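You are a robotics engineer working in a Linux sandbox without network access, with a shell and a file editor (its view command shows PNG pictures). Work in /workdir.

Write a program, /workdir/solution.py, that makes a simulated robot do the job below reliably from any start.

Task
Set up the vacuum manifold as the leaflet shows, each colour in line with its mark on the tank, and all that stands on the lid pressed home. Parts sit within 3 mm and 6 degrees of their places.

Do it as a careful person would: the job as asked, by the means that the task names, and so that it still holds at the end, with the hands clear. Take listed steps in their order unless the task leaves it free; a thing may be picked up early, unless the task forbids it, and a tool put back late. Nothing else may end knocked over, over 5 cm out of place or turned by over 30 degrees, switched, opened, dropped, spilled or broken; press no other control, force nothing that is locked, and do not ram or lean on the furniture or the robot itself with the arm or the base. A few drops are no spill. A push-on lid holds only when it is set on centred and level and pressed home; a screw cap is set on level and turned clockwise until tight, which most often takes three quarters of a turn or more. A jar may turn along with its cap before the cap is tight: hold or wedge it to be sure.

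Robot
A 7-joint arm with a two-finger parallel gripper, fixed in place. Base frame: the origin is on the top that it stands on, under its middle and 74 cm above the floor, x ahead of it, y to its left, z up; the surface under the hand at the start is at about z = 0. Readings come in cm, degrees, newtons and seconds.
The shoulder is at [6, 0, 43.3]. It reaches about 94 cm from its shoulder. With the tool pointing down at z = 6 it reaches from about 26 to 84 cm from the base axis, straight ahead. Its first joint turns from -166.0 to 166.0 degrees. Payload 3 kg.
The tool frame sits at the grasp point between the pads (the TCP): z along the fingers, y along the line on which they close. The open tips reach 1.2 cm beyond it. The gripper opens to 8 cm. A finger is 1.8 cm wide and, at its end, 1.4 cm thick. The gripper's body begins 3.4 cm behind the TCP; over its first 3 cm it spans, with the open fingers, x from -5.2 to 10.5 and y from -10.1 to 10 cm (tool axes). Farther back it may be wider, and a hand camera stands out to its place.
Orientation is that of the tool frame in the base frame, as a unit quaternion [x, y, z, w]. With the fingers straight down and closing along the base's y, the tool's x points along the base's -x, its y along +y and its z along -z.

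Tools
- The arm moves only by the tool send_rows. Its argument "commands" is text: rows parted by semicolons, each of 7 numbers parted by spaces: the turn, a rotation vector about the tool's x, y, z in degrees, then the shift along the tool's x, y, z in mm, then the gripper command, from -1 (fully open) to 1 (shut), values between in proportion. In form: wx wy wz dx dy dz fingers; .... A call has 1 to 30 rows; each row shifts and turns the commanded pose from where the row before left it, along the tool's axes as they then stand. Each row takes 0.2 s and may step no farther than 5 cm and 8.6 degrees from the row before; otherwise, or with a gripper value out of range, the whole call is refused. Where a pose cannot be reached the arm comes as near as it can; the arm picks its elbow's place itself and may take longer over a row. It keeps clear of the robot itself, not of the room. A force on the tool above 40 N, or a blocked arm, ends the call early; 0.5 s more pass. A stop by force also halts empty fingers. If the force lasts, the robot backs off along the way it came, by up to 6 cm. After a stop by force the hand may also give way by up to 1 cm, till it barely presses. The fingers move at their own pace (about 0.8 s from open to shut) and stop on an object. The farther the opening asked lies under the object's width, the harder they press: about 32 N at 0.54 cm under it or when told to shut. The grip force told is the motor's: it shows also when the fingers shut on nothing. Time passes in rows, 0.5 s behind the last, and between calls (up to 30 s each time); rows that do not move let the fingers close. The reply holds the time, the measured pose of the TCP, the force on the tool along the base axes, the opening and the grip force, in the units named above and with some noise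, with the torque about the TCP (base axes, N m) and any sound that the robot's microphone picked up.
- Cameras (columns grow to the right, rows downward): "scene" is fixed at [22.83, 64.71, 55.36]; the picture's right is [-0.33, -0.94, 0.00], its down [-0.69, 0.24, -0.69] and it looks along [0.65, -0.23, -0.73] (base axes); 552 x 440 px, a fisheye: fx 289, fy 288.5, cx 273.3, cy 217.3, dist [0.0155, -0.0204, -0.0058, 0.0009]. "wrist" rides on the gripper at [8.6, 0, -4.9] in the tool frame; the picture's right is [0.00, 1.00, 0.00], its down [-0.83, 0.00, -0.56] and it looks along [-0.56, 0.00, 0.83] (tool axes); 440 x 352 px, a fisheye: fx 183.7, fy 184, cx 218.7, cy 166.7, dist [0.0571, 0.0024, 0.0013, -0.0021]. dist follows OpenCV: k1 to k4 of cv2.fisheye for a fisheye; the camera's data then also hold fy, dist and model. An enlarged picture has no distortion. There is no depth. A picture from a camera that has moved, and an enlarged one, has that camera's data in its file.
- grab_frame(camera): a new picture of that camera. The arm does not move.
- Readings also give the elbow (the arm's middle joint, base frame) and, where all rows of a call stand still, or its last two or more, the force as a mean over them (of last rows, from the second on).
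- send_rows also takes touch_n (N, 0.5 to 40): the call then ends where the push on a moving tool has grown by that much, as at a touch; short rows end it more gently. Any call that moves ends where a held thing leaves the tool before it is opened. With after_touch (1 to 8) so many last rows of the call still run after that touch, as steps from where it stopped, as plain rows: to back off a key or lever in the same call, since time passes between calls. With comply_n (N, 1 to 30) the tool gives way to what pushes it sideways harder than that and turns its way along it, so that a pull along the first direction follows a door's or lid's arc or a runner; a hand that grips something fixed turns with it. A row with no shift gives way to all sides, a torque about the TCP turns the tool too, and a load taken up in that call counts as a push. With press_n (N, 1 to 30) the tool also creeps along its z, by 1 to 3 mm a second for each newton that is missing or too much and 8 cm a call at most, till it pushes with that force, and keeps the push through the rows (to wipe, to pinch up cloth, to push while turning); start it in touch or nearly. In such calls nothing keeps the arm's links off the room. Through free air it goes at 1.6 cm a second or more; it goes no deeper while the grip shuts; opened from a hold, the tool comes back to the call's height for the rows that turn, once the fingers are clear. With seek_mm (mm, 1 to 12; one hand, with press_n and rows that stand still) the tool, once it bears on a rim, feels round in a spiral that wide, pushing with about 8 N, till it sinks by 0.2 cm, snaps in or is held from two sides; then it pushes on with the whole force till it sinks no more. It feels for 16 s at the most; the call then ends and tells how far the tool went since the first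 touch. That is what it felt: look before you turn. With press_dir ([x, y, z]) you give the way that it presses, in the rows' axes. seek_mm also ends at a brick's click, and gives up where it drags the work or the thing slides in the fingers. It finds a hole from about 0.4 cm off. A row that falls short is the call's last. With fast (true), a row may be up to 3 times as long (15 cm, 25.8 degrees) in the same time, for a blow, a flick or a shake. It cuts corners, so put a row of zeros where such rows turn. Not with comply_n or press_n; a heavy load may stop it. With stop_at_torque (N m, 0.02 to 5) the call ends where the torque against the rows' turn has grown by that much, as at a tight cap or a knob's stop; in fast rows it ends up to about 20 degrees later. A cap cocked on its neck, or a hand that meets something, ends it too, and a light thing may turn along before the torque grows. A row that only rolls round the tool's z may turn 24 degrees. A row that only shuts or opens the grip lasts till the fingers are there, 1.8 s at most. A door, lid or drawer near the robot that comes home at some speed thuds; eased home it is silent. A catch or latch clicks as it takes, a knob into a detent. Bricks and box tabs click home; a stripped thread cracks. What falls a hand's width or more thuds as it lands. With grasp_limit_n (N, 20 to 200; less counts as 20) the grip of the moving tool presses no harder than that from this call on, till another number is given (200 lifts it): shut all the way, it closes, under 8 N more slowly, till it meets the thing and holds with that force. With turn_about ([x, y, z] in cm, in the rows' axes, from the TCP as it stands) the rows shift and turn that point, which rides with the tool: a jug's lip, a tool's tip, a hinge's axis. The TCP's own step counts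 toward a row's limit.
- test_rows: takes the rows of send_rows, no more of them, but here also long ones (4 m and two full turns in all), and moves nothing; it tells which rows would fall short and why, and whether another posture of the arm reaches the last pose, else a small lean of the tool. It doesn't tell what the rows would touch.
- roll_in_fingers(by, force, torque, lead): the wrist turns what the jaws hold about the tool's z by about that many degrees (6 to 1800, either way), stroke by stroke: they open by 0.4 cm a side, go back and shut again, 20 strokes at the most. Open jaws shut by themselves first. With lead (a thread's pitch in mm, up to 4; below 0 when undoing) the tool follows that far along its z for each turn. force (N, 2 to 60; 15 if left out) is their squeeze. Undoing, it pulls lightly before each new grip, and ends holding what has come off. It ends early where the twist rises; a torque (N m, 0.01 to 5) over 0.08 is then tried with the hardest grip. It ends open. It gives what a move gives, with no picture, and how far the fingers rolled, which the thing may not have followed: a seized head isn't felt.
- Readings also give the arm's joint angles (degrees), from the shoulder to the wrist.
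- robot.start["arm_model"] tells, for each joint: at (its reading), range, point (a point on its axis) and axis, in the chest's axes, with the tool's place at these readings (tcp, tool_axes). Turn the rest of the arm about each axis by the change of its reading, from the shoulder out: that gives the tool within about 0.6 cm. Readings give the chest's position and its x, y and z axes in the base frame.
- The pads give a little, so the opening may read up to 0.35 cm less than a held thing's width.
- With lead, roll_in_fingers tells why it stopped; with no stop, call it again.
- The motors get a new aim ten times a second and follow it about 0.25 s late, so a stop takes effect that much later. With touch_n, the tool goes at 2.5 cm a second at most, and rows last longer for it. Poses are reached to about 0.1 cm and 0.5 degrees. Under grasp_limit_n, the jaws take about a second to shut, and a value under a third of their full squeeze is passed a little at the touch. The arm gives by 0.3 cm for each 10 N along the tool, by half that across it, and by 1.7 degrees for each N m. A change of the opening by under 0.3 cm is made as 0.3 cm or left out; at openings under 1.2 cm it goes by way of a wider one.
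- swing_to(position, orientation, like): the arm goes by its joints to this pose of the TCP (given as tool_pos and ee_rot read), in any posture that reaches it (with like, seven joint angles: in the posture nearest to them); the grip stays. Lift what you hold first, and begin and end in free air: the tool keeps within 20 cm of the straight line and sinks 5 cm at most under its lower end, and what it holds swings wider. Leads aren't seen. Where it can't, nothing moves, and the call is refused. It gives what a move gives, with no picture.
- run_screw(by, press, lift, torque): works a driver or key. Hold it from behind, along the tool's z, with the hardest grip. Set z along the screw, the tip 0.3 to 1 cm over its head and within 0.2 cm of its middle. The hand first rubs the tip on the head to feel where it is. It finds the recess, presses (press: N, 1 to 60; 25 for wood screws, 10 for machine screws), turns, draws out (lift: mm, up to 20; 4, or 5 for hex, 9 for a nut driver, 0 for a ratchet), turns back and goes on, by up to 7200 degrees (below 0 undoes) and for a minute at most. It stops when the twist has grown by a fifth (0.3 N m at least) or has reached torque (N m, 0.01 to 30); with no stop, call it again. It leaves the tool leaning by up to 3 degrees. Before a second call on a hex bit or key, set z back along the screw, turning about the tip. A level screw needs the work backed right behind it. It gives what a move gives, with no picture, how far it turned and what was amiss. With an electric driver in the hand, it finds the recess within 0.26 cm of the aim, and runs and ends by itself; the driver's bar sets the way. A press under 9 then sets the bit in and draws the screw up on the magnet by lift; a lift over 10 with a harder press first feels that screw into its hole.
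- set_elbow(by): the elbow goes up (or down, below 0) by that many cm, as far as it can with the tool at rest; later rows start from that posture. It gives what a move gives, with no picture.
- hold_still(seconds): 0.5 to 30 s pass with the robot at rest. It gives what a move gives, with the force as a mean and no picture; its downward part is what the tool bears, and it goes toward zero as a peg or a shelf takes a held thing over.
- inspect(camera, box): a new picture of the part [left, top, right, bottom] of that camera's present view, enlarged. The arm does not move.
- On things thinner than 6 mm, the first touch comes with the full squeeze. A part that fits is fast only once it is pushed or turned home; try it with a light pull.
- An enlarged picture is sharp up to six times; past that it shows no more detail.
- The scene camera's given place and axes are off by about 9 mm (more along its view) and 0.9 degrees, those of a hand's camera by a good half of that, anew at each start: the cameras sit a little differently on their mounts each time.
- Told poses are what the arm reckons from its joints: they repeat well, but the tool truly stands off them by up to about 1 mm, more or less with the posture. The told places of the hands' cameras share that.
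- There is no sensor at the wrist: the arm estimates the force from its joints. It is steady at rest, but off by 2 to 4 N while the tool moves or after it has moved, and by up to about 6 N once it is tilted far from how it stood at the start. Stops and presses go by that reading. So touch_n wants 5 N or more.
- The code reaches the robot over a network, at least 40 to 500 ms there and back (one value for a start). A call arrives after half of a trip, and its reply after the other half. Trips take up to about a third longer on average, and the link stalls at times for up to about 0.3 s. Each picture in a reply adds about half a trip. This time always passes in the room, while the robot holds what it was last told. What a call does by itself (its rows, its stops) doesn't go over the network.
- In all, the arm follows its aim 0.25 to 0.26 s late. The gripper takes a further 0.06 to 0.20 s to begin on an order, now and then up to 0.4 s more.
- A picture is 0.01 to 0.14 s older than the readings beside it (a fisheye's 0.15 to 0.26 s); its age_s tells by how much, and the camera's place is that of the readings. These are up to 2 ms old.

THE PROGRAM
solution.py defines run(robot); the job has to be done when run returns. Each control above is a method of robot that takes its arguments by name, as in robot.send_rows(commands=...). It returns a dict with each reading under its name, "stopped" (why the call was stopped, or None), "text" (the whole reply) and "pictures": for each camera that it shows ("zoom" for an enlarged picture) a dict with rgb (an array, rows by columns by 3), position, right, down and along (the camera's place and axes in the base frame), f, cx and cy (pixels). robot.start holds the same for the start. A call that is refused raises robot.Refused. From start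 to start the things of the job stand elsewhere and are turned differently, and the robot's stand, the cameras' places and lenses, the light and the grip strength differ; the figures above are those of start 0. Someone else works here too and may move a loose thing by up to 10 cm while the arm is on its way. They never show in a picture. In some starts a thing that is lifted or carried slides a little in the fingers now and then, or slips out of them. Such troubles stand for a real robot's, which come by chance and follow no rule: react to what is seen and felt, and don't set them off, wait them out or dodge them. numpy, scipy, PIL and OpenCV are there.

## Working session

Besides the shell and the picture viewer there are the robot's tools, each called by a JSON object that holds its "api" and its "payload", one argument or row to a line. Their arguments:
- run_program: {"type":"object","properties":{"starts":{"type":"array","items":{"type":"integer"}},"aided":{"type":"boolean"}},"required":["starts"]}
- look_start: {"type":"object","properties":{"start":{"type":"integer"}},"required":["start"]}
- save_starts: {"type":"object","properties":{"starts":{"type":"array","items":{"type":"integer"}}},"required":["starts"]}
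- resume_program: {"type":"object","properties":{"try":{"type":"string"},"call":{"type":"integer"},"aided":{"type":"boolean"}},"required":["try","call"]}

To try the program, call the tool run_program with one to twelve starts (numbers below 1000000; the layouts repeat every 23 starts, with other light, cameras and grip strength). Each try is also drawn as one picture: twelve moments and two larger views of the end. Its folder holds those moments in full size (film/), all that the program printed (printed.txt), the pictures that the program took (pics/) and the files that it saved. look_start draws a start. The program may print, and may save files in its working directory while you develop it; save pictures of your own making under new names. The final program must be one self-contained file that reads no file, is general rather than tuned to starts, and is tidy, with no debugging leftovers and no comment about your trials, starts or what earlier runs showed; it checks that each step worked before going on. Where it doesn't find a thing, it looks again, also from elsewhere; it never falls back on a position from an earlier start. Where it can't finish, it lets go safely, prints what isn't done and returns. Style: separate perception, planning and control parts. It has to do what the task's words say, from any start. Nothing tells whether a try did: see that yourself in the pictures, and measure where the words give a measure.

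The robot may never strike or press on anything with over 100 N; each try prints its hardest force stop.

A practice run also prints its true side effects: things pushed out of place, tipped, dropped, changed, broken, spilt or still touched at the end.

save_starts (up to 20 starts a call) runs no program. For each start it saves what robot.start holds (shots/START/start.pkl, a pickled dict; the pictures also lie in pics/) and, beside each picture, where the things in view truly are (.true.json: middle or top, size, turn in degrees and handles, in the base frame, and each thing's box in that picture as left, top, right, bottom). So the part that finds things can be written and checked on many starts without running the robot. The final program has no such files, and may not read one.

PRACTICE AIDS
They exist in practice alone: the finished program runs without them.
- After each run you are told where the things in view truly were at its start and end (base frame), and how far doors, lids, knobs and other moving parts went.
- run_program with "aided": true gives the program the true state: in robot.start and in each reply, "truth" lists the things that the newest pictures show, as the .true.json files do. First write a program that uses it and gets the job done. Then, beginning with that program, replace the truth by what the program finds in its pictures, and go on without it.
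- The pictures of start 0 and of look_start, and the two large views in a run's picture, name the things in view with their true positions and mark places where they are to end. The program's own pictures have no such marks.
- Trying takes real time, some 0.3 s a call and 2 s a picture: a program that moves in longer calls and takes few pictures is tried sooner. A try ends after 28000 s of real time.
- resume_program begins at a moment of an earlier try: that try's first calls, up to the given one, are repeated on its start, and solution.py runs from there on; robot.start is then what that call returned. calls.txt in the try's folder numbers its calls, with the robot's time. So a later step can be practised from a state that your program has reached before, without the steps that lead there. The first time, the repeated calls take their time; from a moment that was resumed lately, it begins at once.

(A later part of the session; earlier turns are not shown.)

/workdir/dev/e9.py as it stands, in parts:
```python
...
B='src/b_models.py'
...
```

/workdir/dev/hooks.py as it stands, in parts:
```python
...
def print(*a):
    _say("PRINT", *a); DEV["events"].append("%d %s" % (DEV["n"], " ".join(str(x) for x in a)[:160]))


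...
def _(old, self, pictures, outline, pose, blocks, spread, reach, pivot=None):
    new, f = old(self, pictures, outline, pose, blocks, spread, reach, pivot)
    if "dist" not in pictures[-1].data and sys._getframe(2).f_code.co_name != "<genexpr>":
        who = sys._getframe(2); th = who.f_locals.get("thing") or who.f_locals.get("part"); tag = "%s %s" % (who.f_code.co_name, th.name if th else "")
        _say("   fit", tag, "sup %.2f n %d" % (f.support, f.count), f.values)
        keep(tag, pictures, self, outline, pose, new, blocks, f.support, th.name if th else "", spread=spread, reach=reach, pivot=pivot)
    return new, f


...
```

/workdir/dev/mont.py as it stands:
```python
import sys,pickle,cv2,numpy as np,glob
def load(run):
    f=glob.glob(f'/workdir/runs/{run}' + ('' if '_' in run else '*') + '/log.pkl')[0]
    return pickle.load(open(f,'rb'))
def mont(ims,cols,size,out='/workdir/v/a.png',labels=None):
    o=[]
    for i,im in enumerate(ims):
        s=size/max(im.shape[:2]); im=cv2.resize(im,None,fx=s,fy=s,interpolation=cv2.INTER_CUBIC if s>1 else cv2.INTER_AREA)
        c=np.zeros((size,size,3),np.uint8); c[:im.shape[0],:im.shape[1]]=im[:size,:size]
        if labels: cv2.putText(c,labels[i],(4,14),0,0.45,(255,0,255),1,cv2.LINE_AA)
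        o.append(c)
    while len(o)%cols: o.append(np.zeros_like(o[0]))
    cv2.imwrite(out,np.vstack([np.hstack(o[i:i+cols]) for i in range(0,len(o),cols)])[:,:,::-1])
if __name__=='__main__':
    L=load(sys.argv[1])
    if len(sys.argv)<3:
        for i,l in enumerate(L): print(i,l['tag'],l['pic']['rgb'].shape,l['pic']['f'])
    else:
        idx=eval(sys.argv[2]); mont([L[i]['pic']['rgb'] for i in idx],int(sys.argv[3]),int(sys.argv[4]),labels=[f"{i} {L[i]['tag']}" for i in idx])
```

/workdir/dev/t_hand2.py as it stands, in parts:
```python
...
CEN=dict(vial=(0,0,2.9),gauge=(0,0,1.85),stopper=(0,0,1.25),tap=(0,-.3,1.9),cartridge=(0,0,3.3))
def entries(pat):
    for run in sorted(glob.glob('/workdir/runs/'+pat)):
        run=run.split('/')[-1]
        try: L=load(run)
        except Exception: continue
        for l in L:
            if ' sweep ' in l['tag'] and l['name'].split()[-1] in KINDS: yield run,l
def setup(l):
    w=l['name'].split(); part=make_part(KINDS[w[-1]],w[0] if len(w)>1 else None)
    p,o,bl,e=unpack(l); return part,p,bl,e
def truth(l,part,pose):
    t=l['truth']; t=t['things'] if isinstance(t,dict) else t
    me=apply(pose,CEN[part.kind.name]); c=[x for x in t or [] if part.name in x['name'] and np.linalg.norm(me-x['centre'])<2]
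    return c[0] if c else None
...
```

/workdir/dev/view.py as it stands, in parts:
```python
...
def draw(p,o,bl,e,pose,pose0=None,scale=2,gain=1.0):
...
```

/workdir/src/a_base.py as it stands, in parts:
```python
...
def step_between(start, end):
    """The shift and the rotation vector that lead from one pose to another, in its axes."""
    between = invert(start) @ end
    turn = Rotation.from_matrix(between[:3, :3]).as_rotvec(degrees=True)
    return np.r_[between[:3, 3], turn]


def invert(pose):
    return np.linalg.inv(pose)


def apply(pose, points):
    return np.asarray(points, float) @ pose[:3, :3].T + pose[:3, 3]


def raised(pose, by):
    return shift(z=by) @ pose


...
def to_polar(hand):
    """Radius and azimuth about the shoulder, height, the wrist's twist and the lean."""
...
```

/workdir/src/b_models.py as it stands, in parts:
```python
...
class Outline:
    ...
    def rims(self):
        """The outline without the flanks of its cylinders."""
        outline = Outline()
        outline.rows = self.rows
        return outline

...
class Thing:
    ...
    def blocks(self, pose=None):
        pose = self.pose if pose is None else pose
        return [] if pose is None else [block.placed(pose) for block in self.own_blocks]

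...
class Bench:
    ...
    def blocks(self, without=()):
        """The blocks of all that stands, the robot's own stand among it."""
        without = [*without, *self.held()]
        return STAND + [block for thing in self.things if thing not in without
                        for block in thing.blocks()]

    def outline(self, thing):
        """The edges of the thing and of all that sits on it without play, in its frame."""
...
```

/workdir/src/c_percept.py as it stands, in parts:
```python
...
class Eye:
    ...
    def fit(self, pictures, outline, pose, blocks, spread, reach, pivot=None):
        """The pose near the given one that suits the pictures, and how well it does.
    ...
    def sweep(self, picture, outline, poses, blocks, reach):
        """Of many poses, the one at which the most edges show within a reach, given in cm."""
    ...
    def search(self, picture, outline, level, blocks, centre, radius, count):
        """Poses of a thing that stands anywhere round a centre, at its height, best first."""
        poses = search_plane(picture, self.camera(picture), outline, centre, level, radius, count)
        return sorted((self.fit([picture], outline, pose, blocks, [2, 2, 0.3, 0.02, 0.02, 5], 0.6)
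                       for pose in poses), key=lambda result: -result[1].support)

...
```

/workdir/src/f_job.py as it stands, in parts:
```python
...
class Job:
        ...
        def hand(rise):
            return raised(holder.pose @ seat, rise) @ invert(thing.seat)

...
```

```bash
cd /workdir; for s in 34 39 35; do echo == $s; cat runs/018_start$s/events.txt | cut -c1-200 | head -50; done; cat dev/view.py; cat dev/v3.py
```

```text
== 34
143 slid gauge [ 0.   -0.   -0.28  0.    0.   -0.  ]
222 twist red tap -3.1
261 twist yellow tap 3.3
346 slid red cartridge [ 0.    0.   -0.28 -0.    0.    0.  ]
360 sought cartridge True [-0.29  0.2  -0.11]
365 Trying again, because the red cartridge did not go in.
370    TRUE held red cartridge [ 0.35 -0.02 -0.03] yaw -0.0 tilt 8/0.2
370    TRUE held-after red cartridge [ 0.42 -0.02 -0.37] yaw -0.0 tilt 8/0.2
370 slid red cartridge [-0.    0.   -0.35  0.    0.    0.  ]
373    TRUE held red cartridge [ 0.49 -0.04 -0.41] yaw 0.5 tilt 7/0.4
380 Trying again, because the red cartridge did not go in.
385    TRUE held red cartridge [ 0.61  0.02 -0.46] yaw -0.0 tilt 11/0.3
385    TRUE held-after red cartridge [ 0.7   0.02 -0.87] yaw -0.0 tilt 11/0.3
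385 slid red cartridge [-0.    0.   -0.42 -0.   -0.   -0.  ]
388    TRUE held red cartridge [ 0.72 -0.02 -0.89] yaw 0.4 tilt 11/0.1
395 Trying again, because the red cartridge did not go in.
399    TRUE held red cartridge [ 0.85 -0.04 -0.84] yaw 0.3 tilt 12/0.1
402    TRUE held red cartridge [ 0.87  0.01 -0.87] yaw 1.0 tilt 13/0.3
409 Trying again, because the red cartridge did not go in.
413    TRUE held red cartridge [ 1.    0.02 -0.89] yaw 0.9 tilt 16/0.0
416    TRUE held red cartridge [ 1.    0.02 -0.97] yaw 0.4 tilt 16/0.1
420 heard: pop [-1.7, 31.6, -5.4, 118.0, 2.3, 42.4, -7.2]
423 Trying again, because the red cartridge did not go in.
427    TRUE held red cartridge [ 0.84 -0.01 -0.93] yaw 0.4 tilt 12/0.2
430    TRUE held red cartridge [ 0.84  0.02 -1.  ] yaw 0.4 tilt 12/0.3
437 Trying again, because the red cartridge did not go in.
441    TRUE held red cartridge [ 0.91 -0.   -1.04] yaw 0.4 tilt 15/0.2
444    TRUE held red cartridge [ 0.91 -0.03 -1.  ] yaw 0.4 tilt 15/0.4
450 heard: pop [-2.3, 31.3, -5.2, 118.6, 1.9, 41.5, -7.4]
451 Trying again, because the red cartridge did not go in.
455    TRUE held red cartridge [ 0.78  0.04 -1.04] yaw 1.0 tilt 12/0.7
458    TRUE held red cartridge [ 0.78  0.01 -1.02] yaw 1.4 tilt 12/0.2
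465 Trying again, because the red cartridge did not go in.
465 Stopped, because the red cartridge could not be put in its place. Not in place: red cartridge, yellow cartridge, green cartridge, blue cartridge.
== 39
324    TRUE held red cartridge [0.16 0.06 0.33] yaw 0.2 tilt 3/0.3
328    TRUE held red cartridge [0.22 0.08 0.28] yaw 0.3 tilt 3/0.3
328    TRUE held-after red cartridge [ 0.27  0.08 -0.07] yaw 0.3 tilt 3/0.3
328 slid red cartridge [ 0.    0.   -0.35 -0.   -0.   -0.  ]
335 sought cartridge True [-0.18  0.27 -0.18]
340 Trying again, because the red cartridge did not go in.
345    TRUE held red cartridge [ 0.57  0.01 -0.29] yaw 0.2 tilt 10/0.2
345    TRUE held-after red cartridge [ 0.63  0.01 -0.7 ] yaw 0.2 tilt 10/0.2
345 slid red cartridge [-0.    0.   -0.42  0.   -0.    0.  ]
348    TRUE held red cartridge [ 0.59  0.03 -0.68] yaw 0.4 tilt 10/0.4
355 Trying again, because the red cartridge did not go in.
359    TRUE held red cartridge [ 0.78  0.02 -0.98] yaw 0.2 tilt 13/0.0
362    TRUE held red cartridge [ 0.77  0.07 -1.  ] yaw 0.2 tilt 13/0.0
369 Trying again, because the red cartridge did not go in.
373    TRUE held red cartridge [ 0.97  0.08 -1.11] yaw 1.2 tilt 17/0.0
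376    TRUE held red cartridge [ 0.99  0.08 -1.17] yaw 1.2 tilt 17/0.0
379 heard: pop, pop [-33.5, 34.5, -12.3, 113.5, 9.9, 40.7, -10.5]
383 Trying again, because the red cartridge did not go in.
388    TRUE held red cartridge [ 0.84  0.06 -1.22] yaw 4.2 tilt 12/0.2
388 slid red cartridge [-0.    0.   -1.61 -0.   -0.    0.  ]
392 slid red cartridge [-0.01  0.   -1.68  0.   -0.    0.  ]
399 Trying again, because the red cartridge did not go in.
405 slid red cartridge [-0.   -0.   -0.63  0.    0.   -0.  ]
415 Trying again, because the red cartridge did not go in.
429 Trying again, because the red cartridge did not go in.
437 slid red cartridge [-0.01 -0.   -1.54 -0.   -0.   -0.  ]
444 Trying again, because the red cartridge did not go in.
444 Stopped, because the red cartridge could not be put in its place. Not in place: red cartridge, yellow cartridge, green cartridge, blue cartridge.
== 35
383 The manifold is set up.
import sys,pickle,glob; sys.path.insert(0,'/workdir/dev')
exec(''.join(open(f'/workdir/src/{n}.py').read() for n in ('a_base','b_models','c_percept','d_plan')))
from mont import mont,load
np.set_printoptions(precision=2,suppress=True,linewidth=200)
def unpack(l):
    p=Picture(l['pic']); o=Outline(); o.rows=l['outline']; o.tubes=l['tubes']; bl=[Block(*b) for b in l['blocks']]
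    e=Eye.__new__(Eye); e.mount=l['mount']; return p,o,bl,e
def draw(p,o,bl,e,pose,pose0=None,scale=2,gain=1.0):
    im=cv2.resize(np.clip(p.data['rgb']*gain,0,255).astype(np.uint8),None,fx=scale,fy=scale,interpolation=cv2.INTER_CUBIC)
    ic=invert(e.camera(p))@pose; ed=find_edges(p,o,[b.placed(invert(pose if pose0 is None else pose0)) for b in bl],ic,3.0)
    if len(ed.points):
        u=p.project(apply(ic,ed.points)); miss=((u-ed.pixels)*ed.normals).sum(1)
        for q,m,f in zip(u,miss,ed.strength>1):
            c=(0,255,255) if f and abs(m)<0.9+p.data['f']/700 else (255,0,255)
            cv2.circle(im,(int(((q[0]+.5)*scale-.5)*16),int(((q[1]+.5)*scale-.5)*16)),24,c,-1,cv2.LINE_AA,4)
    return im
if __name__=='__main__':
    L=load(sys.argv[1])
    if len(sys.argv)<3:
        for i,l in enumerate(L): print(i,l['tag'],'%.2f'%l['sup'],end=' | ')
    else:
        idx=eval(sys.argv[2]) if sys.argv[2][0] in '[r' else [i for i,l in enumerate(L) if sys.argv[2][1:] in l['tag']]
        ims=[draw(*unpack(L[i]),L[i]['pose'],L[i]['pose0']) for i in idx]
        mont(ims,int(sys.argv[3]),int(sys.argv[4]),labels=['%d %s %.2f'%(i,L[i]['tag'],L[i]['sup']) for i in idx])
import sys; A=sys.argv[1:]; sys.argv=sys.argv[:1]
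exec(open('/workdir/dev/view.py').read().split("if __name__")[0])
ims=[];lab=[]
for spec in A[0].split():
    run,calls=spec.split(':'); L=load(run)
    for c in calls.split(','):
      for i,l in enumerate(L):
        if l['tag'].startswith(c.replace('_',' ')+' ') or l['tag']==c.replace('_',' '):
            ims.append(draw(*unpack(l),l['pose'],l['pose0'],gain=float(A[3]) if len(A)>3 else 1)); lab.append('%s %d %s %.2f'%(run[4:],i,l['tag'],l['sup']))
mont(ims,int(A[1]),int(A[2]),labels=lab)
```

```bash
cd /workdir; export OMP_NUM_THREADS=1 OPENBLAS_NUM_THREADS=1; cat > dev/t_cart.py <<'EOF'
import sys; B=sys.argv[1:]; sys.argv=sys.argv[:1]
exec(open('/workdir/dev/t_hand2.py').read().split("if __name__=='__main__':\n    S=")[0].replace("A=sys.argv[1:];",""))
ims=[];lab=[]
for spec in B[0].split():
    run,name=spec.split(':'); name=name.replace('_',' ')
    for r,l in list(x for x in entries(run) if x[1]['name']==name)[:int(B[1])]:
        part,p,bl,e=setup(l); pose0=l['pose0']
        ims.append(draw(p,part.outline,bl+part.blocks(pose0),e,pose0,pose0,gain=1.3)); lab.append(r[9:]+" "+l['tag']+" lean %.0f"%to_polar(l['hand'])[4])
mont(ims,4,440,labels=lab)
EOF
python3 dev/t_cart.py "018_start35:red_cartridge 018_start35:yellow_cartridge 018_start34:red_cartridge 018_start39:red_cartridge" 2
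```

```text
(no output)
```

View /workdir/v/a.png

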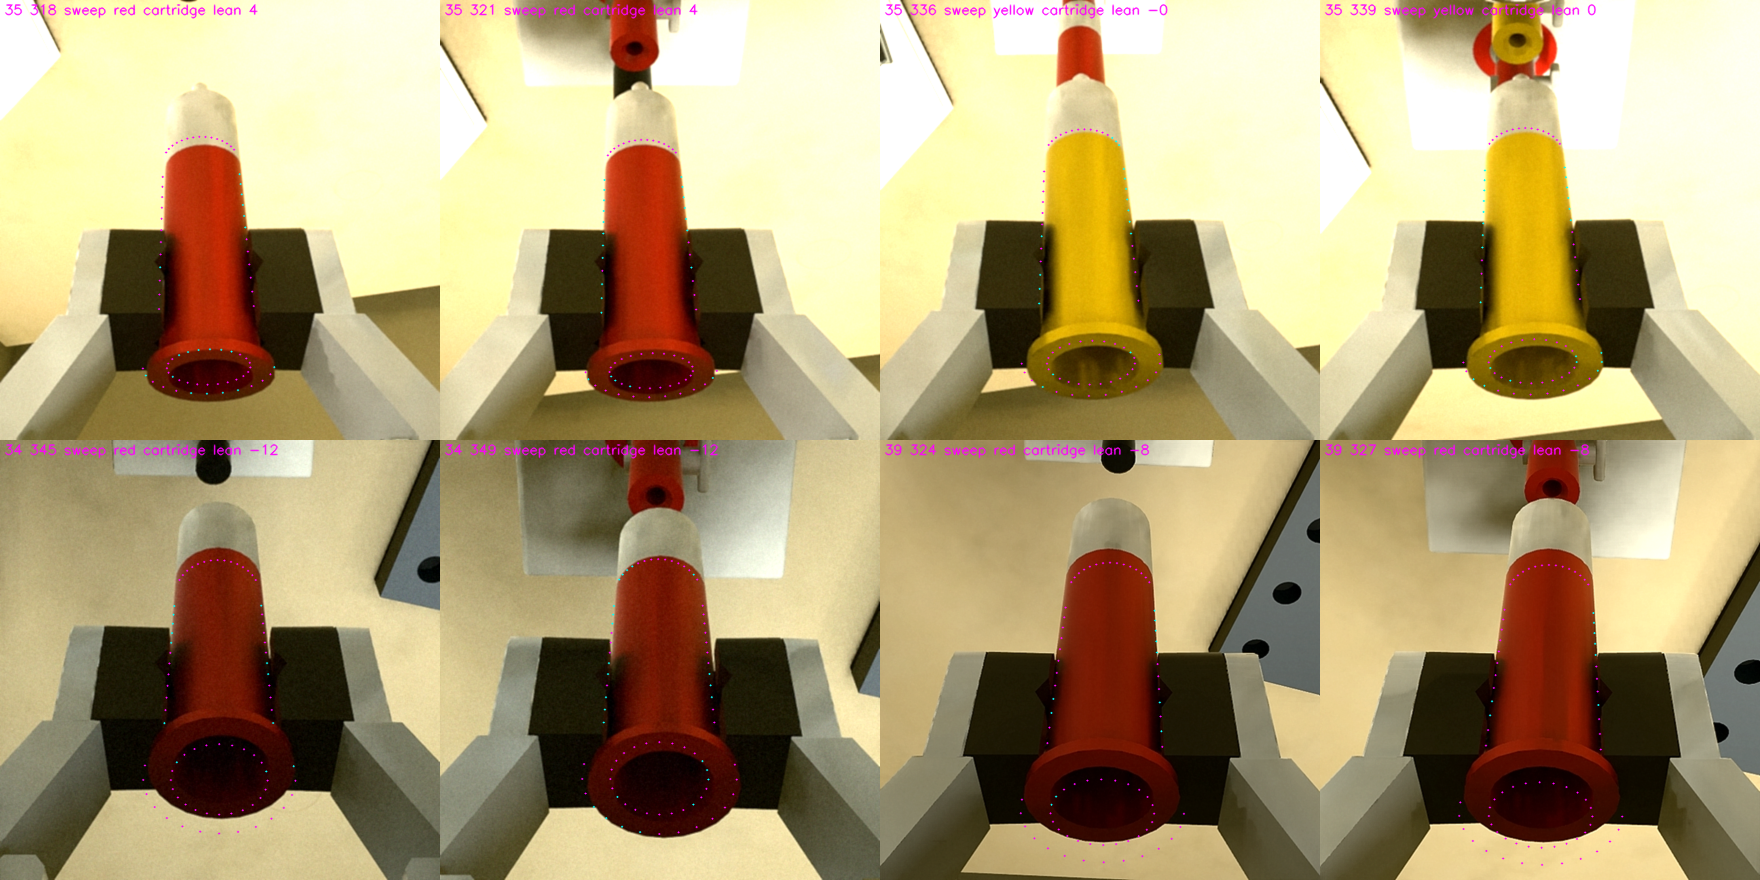

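```bash
cd /workdir; grep -n "cartridge" runs/018_start35/log.txt | cut -c1-200 | head -40; grep -n "GRASP red cartridge" runs/01[68]*/log.txt | cut -c1-140
```

```text
97:[130 240]    fit locate cartridge tray sup 0.86 n 276 [0.02 0.06 0.03 0.   0.   0.18]
116:[159 291]    fit locate cartridge tray sup 0.76 n 205 [-0.02 -0.04  0.04  0.   -0.   -0.13]
130:[179 327]    fit locate cartridge tray sup 0.81 n 243 [ 0.02 -0.02  0.09  0.    0.   -0.05]
226:[306 536] GRASP red cartridge [  24.03  -65.56    6.59 -215.19    4.  ] ways 17 18
228:[311 550]    fit locate cartridge tray sup 0.85 n 230 [ 0.05  0.01  0.05 -0.    0.   -0.09]
230:[318 568]    sweep red cartridge [0.14 0.  ]
231:[318 568]    TRUE held red cartridge [ 0.01 -0.09  0.04] yaw -1.9 tilt 1/0.3
233:[321 571]    sweep red cartridge [0.07 0.  ]
234:[321 571]    TRUE held red cartridge [-0.07 -0.08 -0.01] yaw -2.3 tilt 0/0.2
235:[321 571]    lower cartridge home [ 28.19 -56.01  18.43]
237:[323 576]    LOWERED cartridge True [-0.01 -0.13 -0.05] [0.6, -0.7, 2.8]
240:[327 582] GRASP yellow cartridge [ 33.55 -59.72   6.55 -14.26   0.  ] ways 11 11
241:[330 589]    fit locate cartridge tray sup 0.81 n 264 [-0.07  0.01  0.08 -0.   -0.    0.01]
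243:[336 600]    sweep yellow cartridge [ 0.07 -0.  ]
244:[336 600]    TRUE held yellow cartridge [ 0.05 -0.09  0.05] yaw -0.5 tilt 1/0.2
246:[339 602]    sweep yellow cartridge [ 0.07 -0.  ]
247:[339 602]    TRUE held yellow cartridge [ 0.07 -0.09 -0.02] yaw -0.1 tilt 0/0.3
248:[339 602]    lower cartridge home [ 26.64 -53.25  18.45]
250:[341 607]    LOWERED cartridge True [-0.01 -0.05 -0.04] [1.2, -0.6, 3.9]
253:[345 614] GRASP green cartridge [ 28.8  -62.16   6.58 -16.71  -4.  ] ways 12 12
254:[348 620]    fit locate cartridge tray sup 0.84 n 164 [-0.01  0.02  0.08 -0.   -0.    0.03]
256:[354 631]    sweep green cartridge [ 0. -0.]
257:[354 631]    TRUE held green cartridge [ 0.15 -0.07  0.07] yaw -0.2 tilt 0/0.2
259:[357 634]    sweep green cartridge [0. 0.]
260:[357 634]    TRUE held green cartridge [ 0.1  -0.07  0.06] yaw -0.3 tilt 0/0.3
261:[357 634]    lower cartridge home [ 23.   -46.9   18.45]
263:[359 639]    LOWERED cartridge True [ 0.02 -0.05 -0.02] [1.3, 1.1, 3.7]
266:[363 646] GRASP blue cartridge [ 38.5  -57.9    6.58  17.52   0.  ] ways 11 11
267:[366 652]    fit locate cartridge tray sup 0.89 n 116 [-0.01 -0.01  0.1  -0.    0.   -0.09]
270:[374 665]    sweep blue cartridge [-0.07 -0.  ]
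271:[374 665]    TRUE held blue cartridge [ 0.11 -0.07  0.05] yaw -1.4 tilt 0/0.2
273:[377 668]    sweep blue cartridge [-0.07  0.  ]
274:[377 668]    TRUE held blue cartridge [ 0.07 -0.05  0.11] yaw -2.4 tilt 0/0.1
275:[377 668]    lower cartridge home [ 21.43 -44.13  18.4 ]
277:[379 673]    LOWERED cartridge True [ 0.09 -0.08 -0.02] [0.3, -0.6, 2.2]
283:[385 683] END cartridge tray [ 23.17 -25.35   0.1 ] 134.5
runs/016_start11/log.txt:63:[158 268] GRASP red cartridge [ 24.35  19.08   6.54  36.62 -12.  ] ways 13 13
runs/016_start15/log.txt:85:[177 366] GRASP red cartridge [ 32.11  88.27   6.58 -17.07  -0.  ] ways 11 11
runs/016_start16/log.txt:81:[180 307] GRASP red cartridge [ 27.52 -11.58   6.49  45.72  -8.  ] ways 12 12
runs/016_start2/log.txt:74:[168 300] GRASP red cartridge [20.45  3.24  6.44 19.88 -8.  ] ways 18 19
runs/016_start6/log.txt:93:[205 372] GRASP red cartridge [ 21.5   -8.24   6.56 -20.68  -8.  ] ways 17 17
runs/018_start29/log.txt:250:[342 551] GRASP red cartridge [ 21.46  -8.11   6.58 -20.57  -8.  ] ways 17 17
runs/018_start30/log.txt:278:[404 732] GRASP red cartridge [  22.96  -12.11    6.61 -201.71    8.  ] ways 17 16
runs/018_start31/log.txt:222:[308 509] GRASP red cartridge [  24.    -72.21    6.54 -201.87    4.  ] ways 17 16
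runs/018_start33/log.txt:227:[308 496] GRASP red cartridge [ 23.24  53.12   6.58  12.66 -12.  ] ways 14 16
runs/018_start34/log.txt:243:[335 553] GRASP red cartridge [ 24.38  19.38   6.59  37.15 -12.  ] ways 14 13
runs/018_start35/log.txt:226:[306 536] GRASP red cartridge [  24.03  -65.56    6.59 -215.19    4.  ] ways 17 18
runs/018_start36/log.txt:233:[320 542] GRASP red cartridge [23.75 46.28  6.58 11.53 -8.  ] ways 14 15
runs/018_start37/log.txt:257:[368 682] GRASP red cartridge [  22.55  -35.41    6.57 -208.89    8.  ] ways 16 17
runs/018_start39/log.txt:226:[313 505] GRASP red cartridge [ 27.54 -11.52   6.55  45.75  -8.  ] ways 12 12
runs/018_start40/log.txt:251:[349 580] GRASP red cartridge [ 29.83  -9.16   6.52 -14.77  -4.  ] ways 11 11
```

```bash
cd /workdir; sed -n '/GRASP red cartridge/,+45p' runs/018_start34/log.txt | cut -c1-220 | head -60
```

```text
[335 553] GRASP red cartridge [ 24.38  19.38   6.59  37.15 -12.  ] ways 14 13
[338 560]    fit locate cartridge tray sup 0.84 n 182 [-0.01  0.04  0.06 -0.   -0.    0.04]
[344 575]    fit locate lid sup 0.73 n 251 [-0.06  0.01 -0.04 -0.   -0.   -0.15]
[345 575]    sweep red cartridge [-0.28  0.  ]
[346 575]    TRUE held red cartridge [ 0.04 -0.01  0.24] yaw 0.1 tilt 2/0.2
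[346 575]    TRUE held-after red cartridge [ 0.1  -0.01 -0.03] yaw 0.1 tilt 2/0.2
[346 575] EVENT slid red cartridge [ 0.    0.   -0.28 -0.    0.    0.  ]
[348 578]    fit locate lid sup 0.76 n 473 [-0.   -0.01 -0.01 -0.   -0.   -0.05]
[349 578]    sweep red cartridge [0. 0.]
[349 578]    TRUE held red cartridge [ 0.1   0.06 -0.04] yaw 0.1 tilt 2/0.2
[349 578]    lower cartridge home [60.63 -7.37 18.69]
[351 582]       ~  ['stopped in row 8: TOUCH'] [60.7, -7.37, 19.36] F [0.9, -0.6, 0.5] op 1.55
[352 583]       ~ 17 [] [60.66, -7.36, 19.35] F [0.3, 0.8, 17.4] op 1.55
[355 587]       ~  ['stopped in row 5: TOUCH'] [60.69, -7.42, 19.33] F [2.4, -1.2, 2.3] op 1.55
[356 588]       ~ 17 [] [60.65, -7.41, 19.33] F [1.5, -1.0, 16.8] op 1.55
[359 592]       ~  ['stopped in row 5: TOUCH'] [60.54, -7.22, 19.24] F [1.6, -1.5, 0.0] op 1.55
[360 594]       ~ 17 [] [60.34, -7.17, 18.58] F [-1.3, 0.2, 17.6] op 1.55
[360 594]    LOWERED cartridge True [-0.29  0.2  -0.11] [-1.3, 0.2, 17.6]
[360 594] EVENT sought cartridge True [-0.29  0.2  -0.11]
[361 595]       ~ 20 [] [60.34, -7.19, 18.58] F [0.0, 0.9, 19.0] op 1.55
[362 597]       ~ 26 [] [60.36, -7.19, 18.57] F [-0.6, 1.0, 27.5] op 1.55
[363 599]       ~ 30 [] [60.38, -7.17, 18.56] F [-0.6, -0.2, 31.3] op 1.55
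[364 601]       ~ 2 [] [60.26, -7.18, 18.57] F [1.3, -1.1, 1.2] op 1.55
[365 602] PRINT Trying again, because the red cartridge did not go in.
[368 605]    fit locate lid sup 0.72 n 250 [-0.02 -0.01 -0.03 -0.   -0.    0.07]
[369 605]    sweep red cartridge [-0.35  0.  ]
[370 605] EVENT    TRUE held red cartridge [ 0.35 -0.02 -0.03] yaw -0.0 tilt 8/0.2
[370 605] EVENT    TRUE held-after red cartridge [ 0.42 -0.02 -0.37] yaw -0.0 tilt 8/0.2
[370 605] EVENT slid red cartridge [-0.    0.   -0.35  0.    0.    0.  ]
[372 608]    fit locate lid sup 0.69 n 446 [-0.    0.01 -0.   -0.   -0.   -0.01]
[373 608]    sweep red cartridge [0. 0.]
[373 608]    fit locate_held red cartridge sup 0.22 n 27 [ 0.   -0.02 -0.35  0.14 -0.39  0.34]
[373 608] EVENT    TRUE held red cartridge [ 0.49 -0.04 -0.41] yaw 0.5 tilt 7/0.4
[373 608]    lower cartridge home [60.65 -7.37 19.04]
[375 612]    LOWERED cartridge True [-0.04 -0.06 -0.5 ] [-0.9, -0.6, 6.7]
[376 614]       ~ 20 [] [60.75, -7.42, 18.53] F [-1.9, -0.3, 20.7] op 1.55
[377 616]       ~ 26 [] [60.8, -7.41, 18.51] F [-0.4, -0.6, 25.8] op 1.55
[378 618]       ~ 30 [] [60.87, -7.39, 18.49] F [-0.4, -1.2, 32.1] op 1.55
[379 619]       ~ 2 [] [60.68, -7.38, 18.51] F [0.8, -0.2, 1.4] op 1.55
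[380 620] PRINT Trying again, because the red cartridge did not go in.
[383 623]    fit locate lid sup 0.71 n 246 [-0.01  0.01 -0.03 -0.   -0.    0.01]
[384 623]    sweep red cartridge [-0.42 -0.  ]
[385 623] EVENT    TRUE held red cartridge [ 0.61  0.02 -0.46] yaw -0.0 tilt 11/0.3
[385 623] EVENT    TRUE held-after red cartridge [ 0.7   0.02 -0.87] yaw -0.0 tilt 11/0.3
[385 623] EVENT slid red cartridge [-0.    0.   -0.42 -0.   -0.   -0.  ]
[387 626]    fit locate lid sup 0.71 n 456 [-0.   -0.01 -0.01 -0.   -0.   -0.05]
```

```bash
cd /workdir; cat runs/018_start38/log.txt | cut -c1-260 | head -20; head -20 runs/018_start38/calls.txt | cut -c1-200; grep -h "LOWERED" runs/018*/log.txt | awk '{print $4}' | sort | uniq -c; python3 - <<'EOF'
import glob,re,collections,numpy as np
S=collections.defaultdict(list)
for f in glob.glob('/workdir/runs/01[68]*/log.txt'):
    for l in open(f):
        m=re.search(r'LOWERED (\w+) True \[(.*?)\]',l)
        if m: S[m[1]].append(float(m[2].split()[2]))
for k,v in S.items(): print(k,len(v),np.percentile(v,[0,5,25,50,75,95,100]))
EOF
```

```text
[4 6]    fit candidates tank sup 0.87 n 136 [ 0.04 -0.03 -0.05 -0.    0.    0.04]
[5 8]       ~  ["out of reach, approached as far as the arm can: row 2 (row 2: the arm would meet the robot's body; short by 1.1 cm and 1.0 degrees)"] [-22.03, 51.66, 38.57] F [-0.3, -1.3, 1.1] op 8.02
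[5 8] EVENT out of reach, approached as far as the arm can: row 2 (row 2: the arm  [-4.6, -76.2, 80.3, 90.3, 64.7, 113.4, -39.9]
[5 8] PRINT Stopped, because the arm fell short of its aim. Not in place: all parts.
[6 10] END tank [19.24 54.34  0.  ] 84.4
[6 10] cpu 1 wall 22 snaps 0
1 1.2 s send_rows
2 6.5 s send_rows
3 6.6 s grab_frame
4 7.3 s inspect
5 8.5 s send_rows
6 10.5 s send_rows
     12 carrier
     48 cartridge
     10 gauge
     10 lid
     20 stopper
     40 tap
     44 vial
carrier 18 [0.     0.0085 0.02   0.045  0.07   0.073  0.09  ]
vial 44 [-0.07    0.0015  0.04    0.065   0.09    0.1185  0.23  ]
lid 15 [-0.15  -0.143 -0.095 -0.06  -0.025  0.069  0.16 ]
gauge 10 [0.16   0.1645 0.1925 0.2    0.21   0.2355 0.24  ]
stopper 20 [-0.02   -0.02   -0.      0.045   0.0825  0.112   0.15  ]
tap 40 [-0.03   -0.0015  0.0475  0.07    0.12    0.151   0.17  ]
cartridge 48 [-0.76   -0.7465 -0.7    -0.06   -0.02    0.0165  0.19  ]
```

```bash
cd /workdir; ls runs | awk -F_ '{print $1}' | uniq -c; grep -h -B3 "LOWERED cartridge" runs/01[0-5]*/log.txt | cut -c1-170 | head -40
```

```text
      1 003
      1 004
      1 005
      1 006
      1 007
      1 008
      2 009
     12 010
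      1 011
      1 012
      1 013
      4 014
     12 015
     10 016
      6 017
     12 018
[564 950]    TRUE held red cartridge [ 0.05  0.02 -0.03] yaw 0.2 tilt 0/0.1
[564 950]    lower cartridge home [ 37.85 -47.84  18.43]
[566 955]       ~  ['heard: snap', 'stopped in row 10: TOUCH'] [37.88, -47.86, 18.39] F [-1.2, 0.8, -0.6] op 1.56
[566 955]    LOWERED cartridge True [ 0.03 -0.02 -0.04] [-1.2, 0.8, -0.6]
--
[585 987]    TRUE held yellow cartridge [-0.05  0.02  0.07] yaw 0.5 tilt 0/0.1
[585 987]    lower cartridge home [ 35.84 -45.26  18.43]
[587 992]       ~  ['heard: snap', 'stopped in row 10: TOUCH'] [35.86, -45.3, 18.41] F [0.6, 0.0, 0.7] op 1.56
[587 992]    LOWERED cartridge True [ 0.02 -0.04 -0.02] [0.6, 0.0, 0.7]
--
[606 1026]    TRUE held green cartridge [0.04 0.04 0.01] yaw 0.3 tilt 1/0.6
[606 1026]    lower cartridge home [ 31.26 -39.66  18.4 ]
[608 1031]       ~  ['heard: snap', 'stopped in row 10: TOUCH'] [31.32, -39.68, 18.36] F [0.1, -3.3, -0.3] op 1.56
[608 1031]    LOWERED cartridge True [ 0.06 -0.02 -0.04] [0.1, -3.3, -0.3]
--
[627 1062]    TRUE held blue cartridge [0.03 0.08 0.09] yaw 0.9 tilt 0/0.3
[627 1062]    lower cartridge home [ 29.33 -37.29  18.48]
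[629 1067]       ~  ['heard: snap', 'stopped in row 10: TOUCH'] [29.36, -37.3, 18.44] F [1.2, -0.6, 0.8] op 1.48
[629 1067]    LOWERED cartridge True [ 0.03 -0.01 -0.04] [1.2, -0.6, 0.8]
--
[360 668]    TRUE held red cartridge [0.08 0.01 0.02] yaw 0.3 tilt 0/0.4
[360 668]    lower cartridge home [ 38.06 -47.73  18.42]
[362 673]       ~  ['heard: snap', 'stopped in row 10: TOUCH'] [38.09, -47.79, 18.38] F [-0.4, 0.3, -1.8] op 1.56
[362 673]    LOWERED cartridge True [ 0.03 -0.06 -0.04] [-0.4, 0.3, -1.8]
--
[381 705]    TRUE held yellow cartridge [0.03 0.04 0.05] yaw 0.1 tilt 1/0.3
[381 705]    lower cartridge home [ 35.89 -45.12  18.41]
[383 710]       ~  ['heard: snap', 'stopped in row 10: TOUCH'] [35.92, -45.17, 18.37] F [-0.8, -1.8, -1.2] op 1.56
[383 710]    LOWERED cartridge True [ 0.03 -0.05 -0.04] [-0.8, -1.8, -1.2]
--
[402 746]    TRUE held green cartridge [-0.03 -0.05  0.04] yaw 0.5 tilt 0/0.1
[402 746]    lower cartridge home [ 31.35 -39.59  18.4 ]
[404 751]       ~  ['heard: snap', 'stopped in row 10: TOUCH'] [31.35, -39.67, 18.36] F [-0.5, -0.3, 0.8] op 1.56
[404 751]    LOWERED cartridge True [ 0.   -0.08 -0.04] [-0.5, -0.3, 0.8]
--
[423 783]    TRUE held blue cartridge [0.07 0.09 0.03] yaw 1.0 tilt 0/0.3
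[423 783]    lower cartridge home [ 29.23 -37.13  18.51]
[425 788]       ~  ['heard: snap', 'stopped in row 10: TOUCH'] [29.32, -37.19, 18.49] F [0.9, -2.6, 0.3] op 1.48
[425 788]    LOWERED cartridge True [ 0.09 -0.06 -0.02] [0.9, -2.6, 0.3]
--
```

```bash
cd /workdir; export OMP_NUM_THREADS=1 OPENBLAS_NUM_THREADS=1; cp -r src src_old5; cat > dev/t_diff.py <<'EOF'
import sys; B=sys.argv[1:]; sys.argv=sys.argv[:1]
exec(open('/workdir/dev/t_hand2.py').read().split("if __name__=='__main__':\n    S=")[0].replace("A=sys.argv[1:];",""))
SP=eval(B[1]) if len(B)>1 else [0.05,0.05,0.2,0.3,3,0.3]
REACH=float(B[2]) if len(B)>2 else 0.3
def see(l,seat):
    part,p,bl,e=setup(l); hand=l['hand']; last=hand@seat
    n=l['nriders']; own=len(part.own_blocks); bl=bl[:len(bl)-n]   # bench + hand
    p.riders=[]
    poses=[raised(last,-by) for by in np.arange(-0.14,1.7,0.07)]
    pose=e.sweep(p,part.outline.rims(),poses,bl,0.06)
    if np.abs(pose-last).max()<0.2: pose=last
    fitted,f=e.fit([p],part.outline,pose,bl+part.blocks(pose),SP,REACH,hand)
    return invert(hand)@fitted,f,(p,part.outline,bl+part.blocks(pose),e,fitted,pose)
S=collections.defaultdict(list); prev=None; ims=[];lab=[]
for run,l in entries(B[0]):
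    seat=invert(l['hand'])@l['pose0']
    if prev is None or prev[0]!=(run,l['name']) or int(l['tag'].split()[0])-prev[3]>30:
        looks,f,d=see(l,seat); prev=[(run,l['name']),looks,f,int(l['tag'].split()[0]),seat,d]; continue
    now,f,d=see(l,prev[1]); prev[3]=int(l['tag'].split()[0])
    step=step_between(np.eye(4),now@invert(prev[1])); foot=(now-prev[1])[:3,3]
    part=setup(l)[0]; t=truth(l,part,l['pose0'])
    if t and t['tilt']>4:
        tot=step_between(np.eye(4),now@invert(prev[4])); print(run,l['tag'],'sup %.2f'%f.support,tot,'true tilt',t['tilt'],(np.array(t['centre'])-apply(l['hand']@now,CEN[part.kind.name]))@l['hand'][:3,:3]); prev[1]=now; continue
    S[part.kind.name].append([prev[2].support,f.support,f.count,*step,*foot])
    if abs(foot[0])>0.12 and len(ims)<12:
        ims+=[draw(*prev[5],gain=1.3),draw(*d,gain=1.3)]; lab+=[run[9:]+" ref %.2f"%prev[2].support,l['tag']+" %.2f foot %.2f"%(f.support,foot[0])]
print('sup0 sup n | step(6) | foot(3)')
for k,v in S.items():
    v=np.array(v); print(k,len(v),'\n mean',v.mean(0),'\n std ',v.std(0),'\n min ',v.min(0),'\n max ',v.max(0))
if ims: mont(ims,4,440,labels=lab)
EOF
time python3 dev/t_diff.py "018_start*"
```

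```text
018_start34 369 sweep red cartridge sup 0.64 [-0.06  0.03  0.2   0.16  8.14  0.02] true tilt 8 [ 0.04 -0.04 -0.  ]
018_start34 373 sweep red cartridge sup 0.67 [-0.06  0.02  0.19  0.23  8.13  0.03] true tilt 7 [ 0.11 -0.04 -0.03]
018_start34 384 sweep red cartridge sup 0.66 [-0.04  0.05  0.18  0.32 12.23  0.03] true tilt 11 [ 0.06 -0.01 -0.08]
018_start34 388 sweep red cartridge sup 0.60 [-0.03  0.02  0.15  0.29 12.16  0.03] true tilt 11 [ 0.06 -0.03 -0.07]
018_start34 399 sweep red cartridge sup 0.61 [-0.02  0.03  0.16  0.23 14.04  0.02] true tilt 12 [ 0.11 -0.06 -0.02]
018_start34 402 sweep red cartridge sup 0.65 [-0.02  0.05  0.17  0.22 14.09  0.02] true tilt 13 [ 0.13 -0.03 -0.06]
018_start34 413 sweep red cartridge sup 0.61 [ 0.    0.04  0.09  0.17 17.59  0.01] true tilt 16 [ 0.11 -0.01 -0.  ]
018_start34 416 sweep red cartridge sup 0.64 [ 0.01  0.04  0.09  0.11 17.8   0.  ] true tilt 16 [ 0.09 -0.02 -0.08]
018_start34 427 sweep red cartridge sup 0.65 [-0.01  0.08  0.07 -0.04 13.26 -0.01] true tilt 12 [ 0.12 -0.09 -0.03]
018_start34 430 sweep red cartridge sup 0.60 [-0.02  0.04  0.03 -0.13 13.12 -0.01] true tilt 12 [ 0.14 -0.03 -0.05]
018_start34 441 sweep red cartridge sup 0.60 [-0.01  0.06  0.   -0.01 16.69 -0.  ] true tilt 15 [ 0.06 -0.06 -0.07]
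018_start34 444 sweep red cartridge sup 0.59 [-0.01  0.02 -0.02  0.11 16.2   0.01] true tilt 15 [ 0.08 -0.04 -0.01]
018_start34 455 sweep red cartridge sup 0.64 [-0.02  0.04 -0.   -0.04 13.29 -0.01] true tilt 12 [ 0.07  0.   -0.07]
018_start34 458 sweep red cartridge sup 0.59 [-0.02  0.04 -0.01 -0.06 13.35 -0.01] true tilt 12 [ 0.07 -0.03 -0.04]
018_start39 344 sweep red cartridge sup 0.27 [-0.08  0.01  0.45  0.18  4.15  0.02] true tilt 10 [ 0.45  0.   -0.39]
018_start39 348 sweep red cartridge sup 0.33 [-0.05 -0.    0.26  0.22  8.28  0.01] true tilt 10 [ 0.22  0.04 -0.18]
018_start39 359 sweep red cartridge sup 0.36 [-0.07  0.04  0.17  0.23  6.63  0.02] true tilt 13 [ 0.48 -0.01 -0.38]
018_start39 362 sweep red cartridge sup 0.35 [-0.06  0.05  0.19  0.27  6.39  0.02] true tilt 13 [ 0.48  0.03 -0.43]
018_start39 373 sweep red cartridge sup 0.38 [-0.07  0.02  0.29  0.25  4.27  0.03] true tilt 17 [ 0.77  0.07 -0.65]
018_start39 376 sweep red cartridge sup 0.16 [-0.08 -0.    0.32  0.28  3.83  0.03] true tilt 17 [ 0.81  0.09 -0.73]
018_start39 387 sweep red cartridge sup 0.32 [-0.12 -0.01  0.29  0.28  1.02  0.03] true tilt 12 [ 0.81  0.08 -0.75]
sup0 sup n | step(6) | foot(3)
vial 44 
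 mean [ 0.67  0.7  48.52  0.01  0.   -0.01  0.   -0.02 -0.    0.01  0.   -0.01] 
 std  [0.08 0.08 3.33 0.02 0.02 0.03 0.12 0.14 0.   0.02 0.02 0.03] 
 min  [ 0.49  0.49 42.   -0.02 -0.07 -0.05 -0.18 -0.29 -0.02 -0.02 -0.07 -0.05] 
 max  [ 0.8   0.86 55.    0.04  0.05  0.15  0.22  0.44  0.01  0.05  0.07  0.15]
gauge 10 
 mean [ 0.58  0.58 47.    0.02  0.   -0.01 -0.04 -0.01 -0.01  0.01  0.   -0.01] 
 std  [0.06 0.07 6.91 0.02 0.02 0.02 0.05 0.18 0.01 0.02 0.02 0.02] 
 min  [ 0.49  0.48 37.   -0.01 -0.03 -0.04 -0.14 -0.42 -0.03 -0.01 -0.03 -0.03] 
 max  [ 0.66  0.7  57.    0.05  0.03  0.04  0.03  0.18  0.01  0.05  0.03  0.04]
stopper 30 
 mean [ 0.54  0.57 28.67  0.01 -0.   -0.01  0.01  0.4  -0.    0.02 -0.   -0.01] 
 std  [0.04 0.06 2.29 0.02 0.02 0.06 0.04 0.5  0.   0.03 0.03 0.06] 
 min  [ 0.47  0.42 23.   -0.03 -0.05 -0.1  -0.07 -1.22 -0.   -0.04 -0.05 -0.1 ] 
 max  [ 0.61  0.7  34.    0.04  0.04  0.14  0.11  1.27  0.    0.07  0.05  0.14]
tap 40 
 mean [ 0.54  0.5  34.88  0.01 -0.   -0.01 -0.   -0.41 -0.   -0.02 -0.   -0.01] 
 std  [0.08 0.1  8.58 0.01 0.02 0.03 0.12 0.84 0.01 0.06 0.02 0.03] 
 min  [ 0.34  0.31 17.   -0.02 -0.07 -0.07 -0.24 -2.87 -0.07 -0.2  -0.06 -0.07] 
 max  [ 0.72  0.72 48.    0.03  0.05  0.05  0.25  0.88  0.02  0.08  0.05  0.04]
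cartridge 41 
 mean [ 0.62  0.5  41.88 -0.02  0.    0.13  0.01  0.02  0.   -0.02  0.    0.13] 
 std  [ 0.08  0.22 19.34  0.05  0.02  0.42  0.07  0.71  0.    0.07  0.02  0.42] 
 min  [ 0.38  0.    0.   -0.21 -0.04 -0.11 -0.15 -2.95 -0.01 -0.23 -0.05 -0.1 ] 
 max  [ 0.72  0.74 64.    0.05  0.04  1.72  0.18  2.9   0.01  0.28  0.04  1.73]
real	0m41.351s
user	0m40.199s
sys	0m0.764s
```

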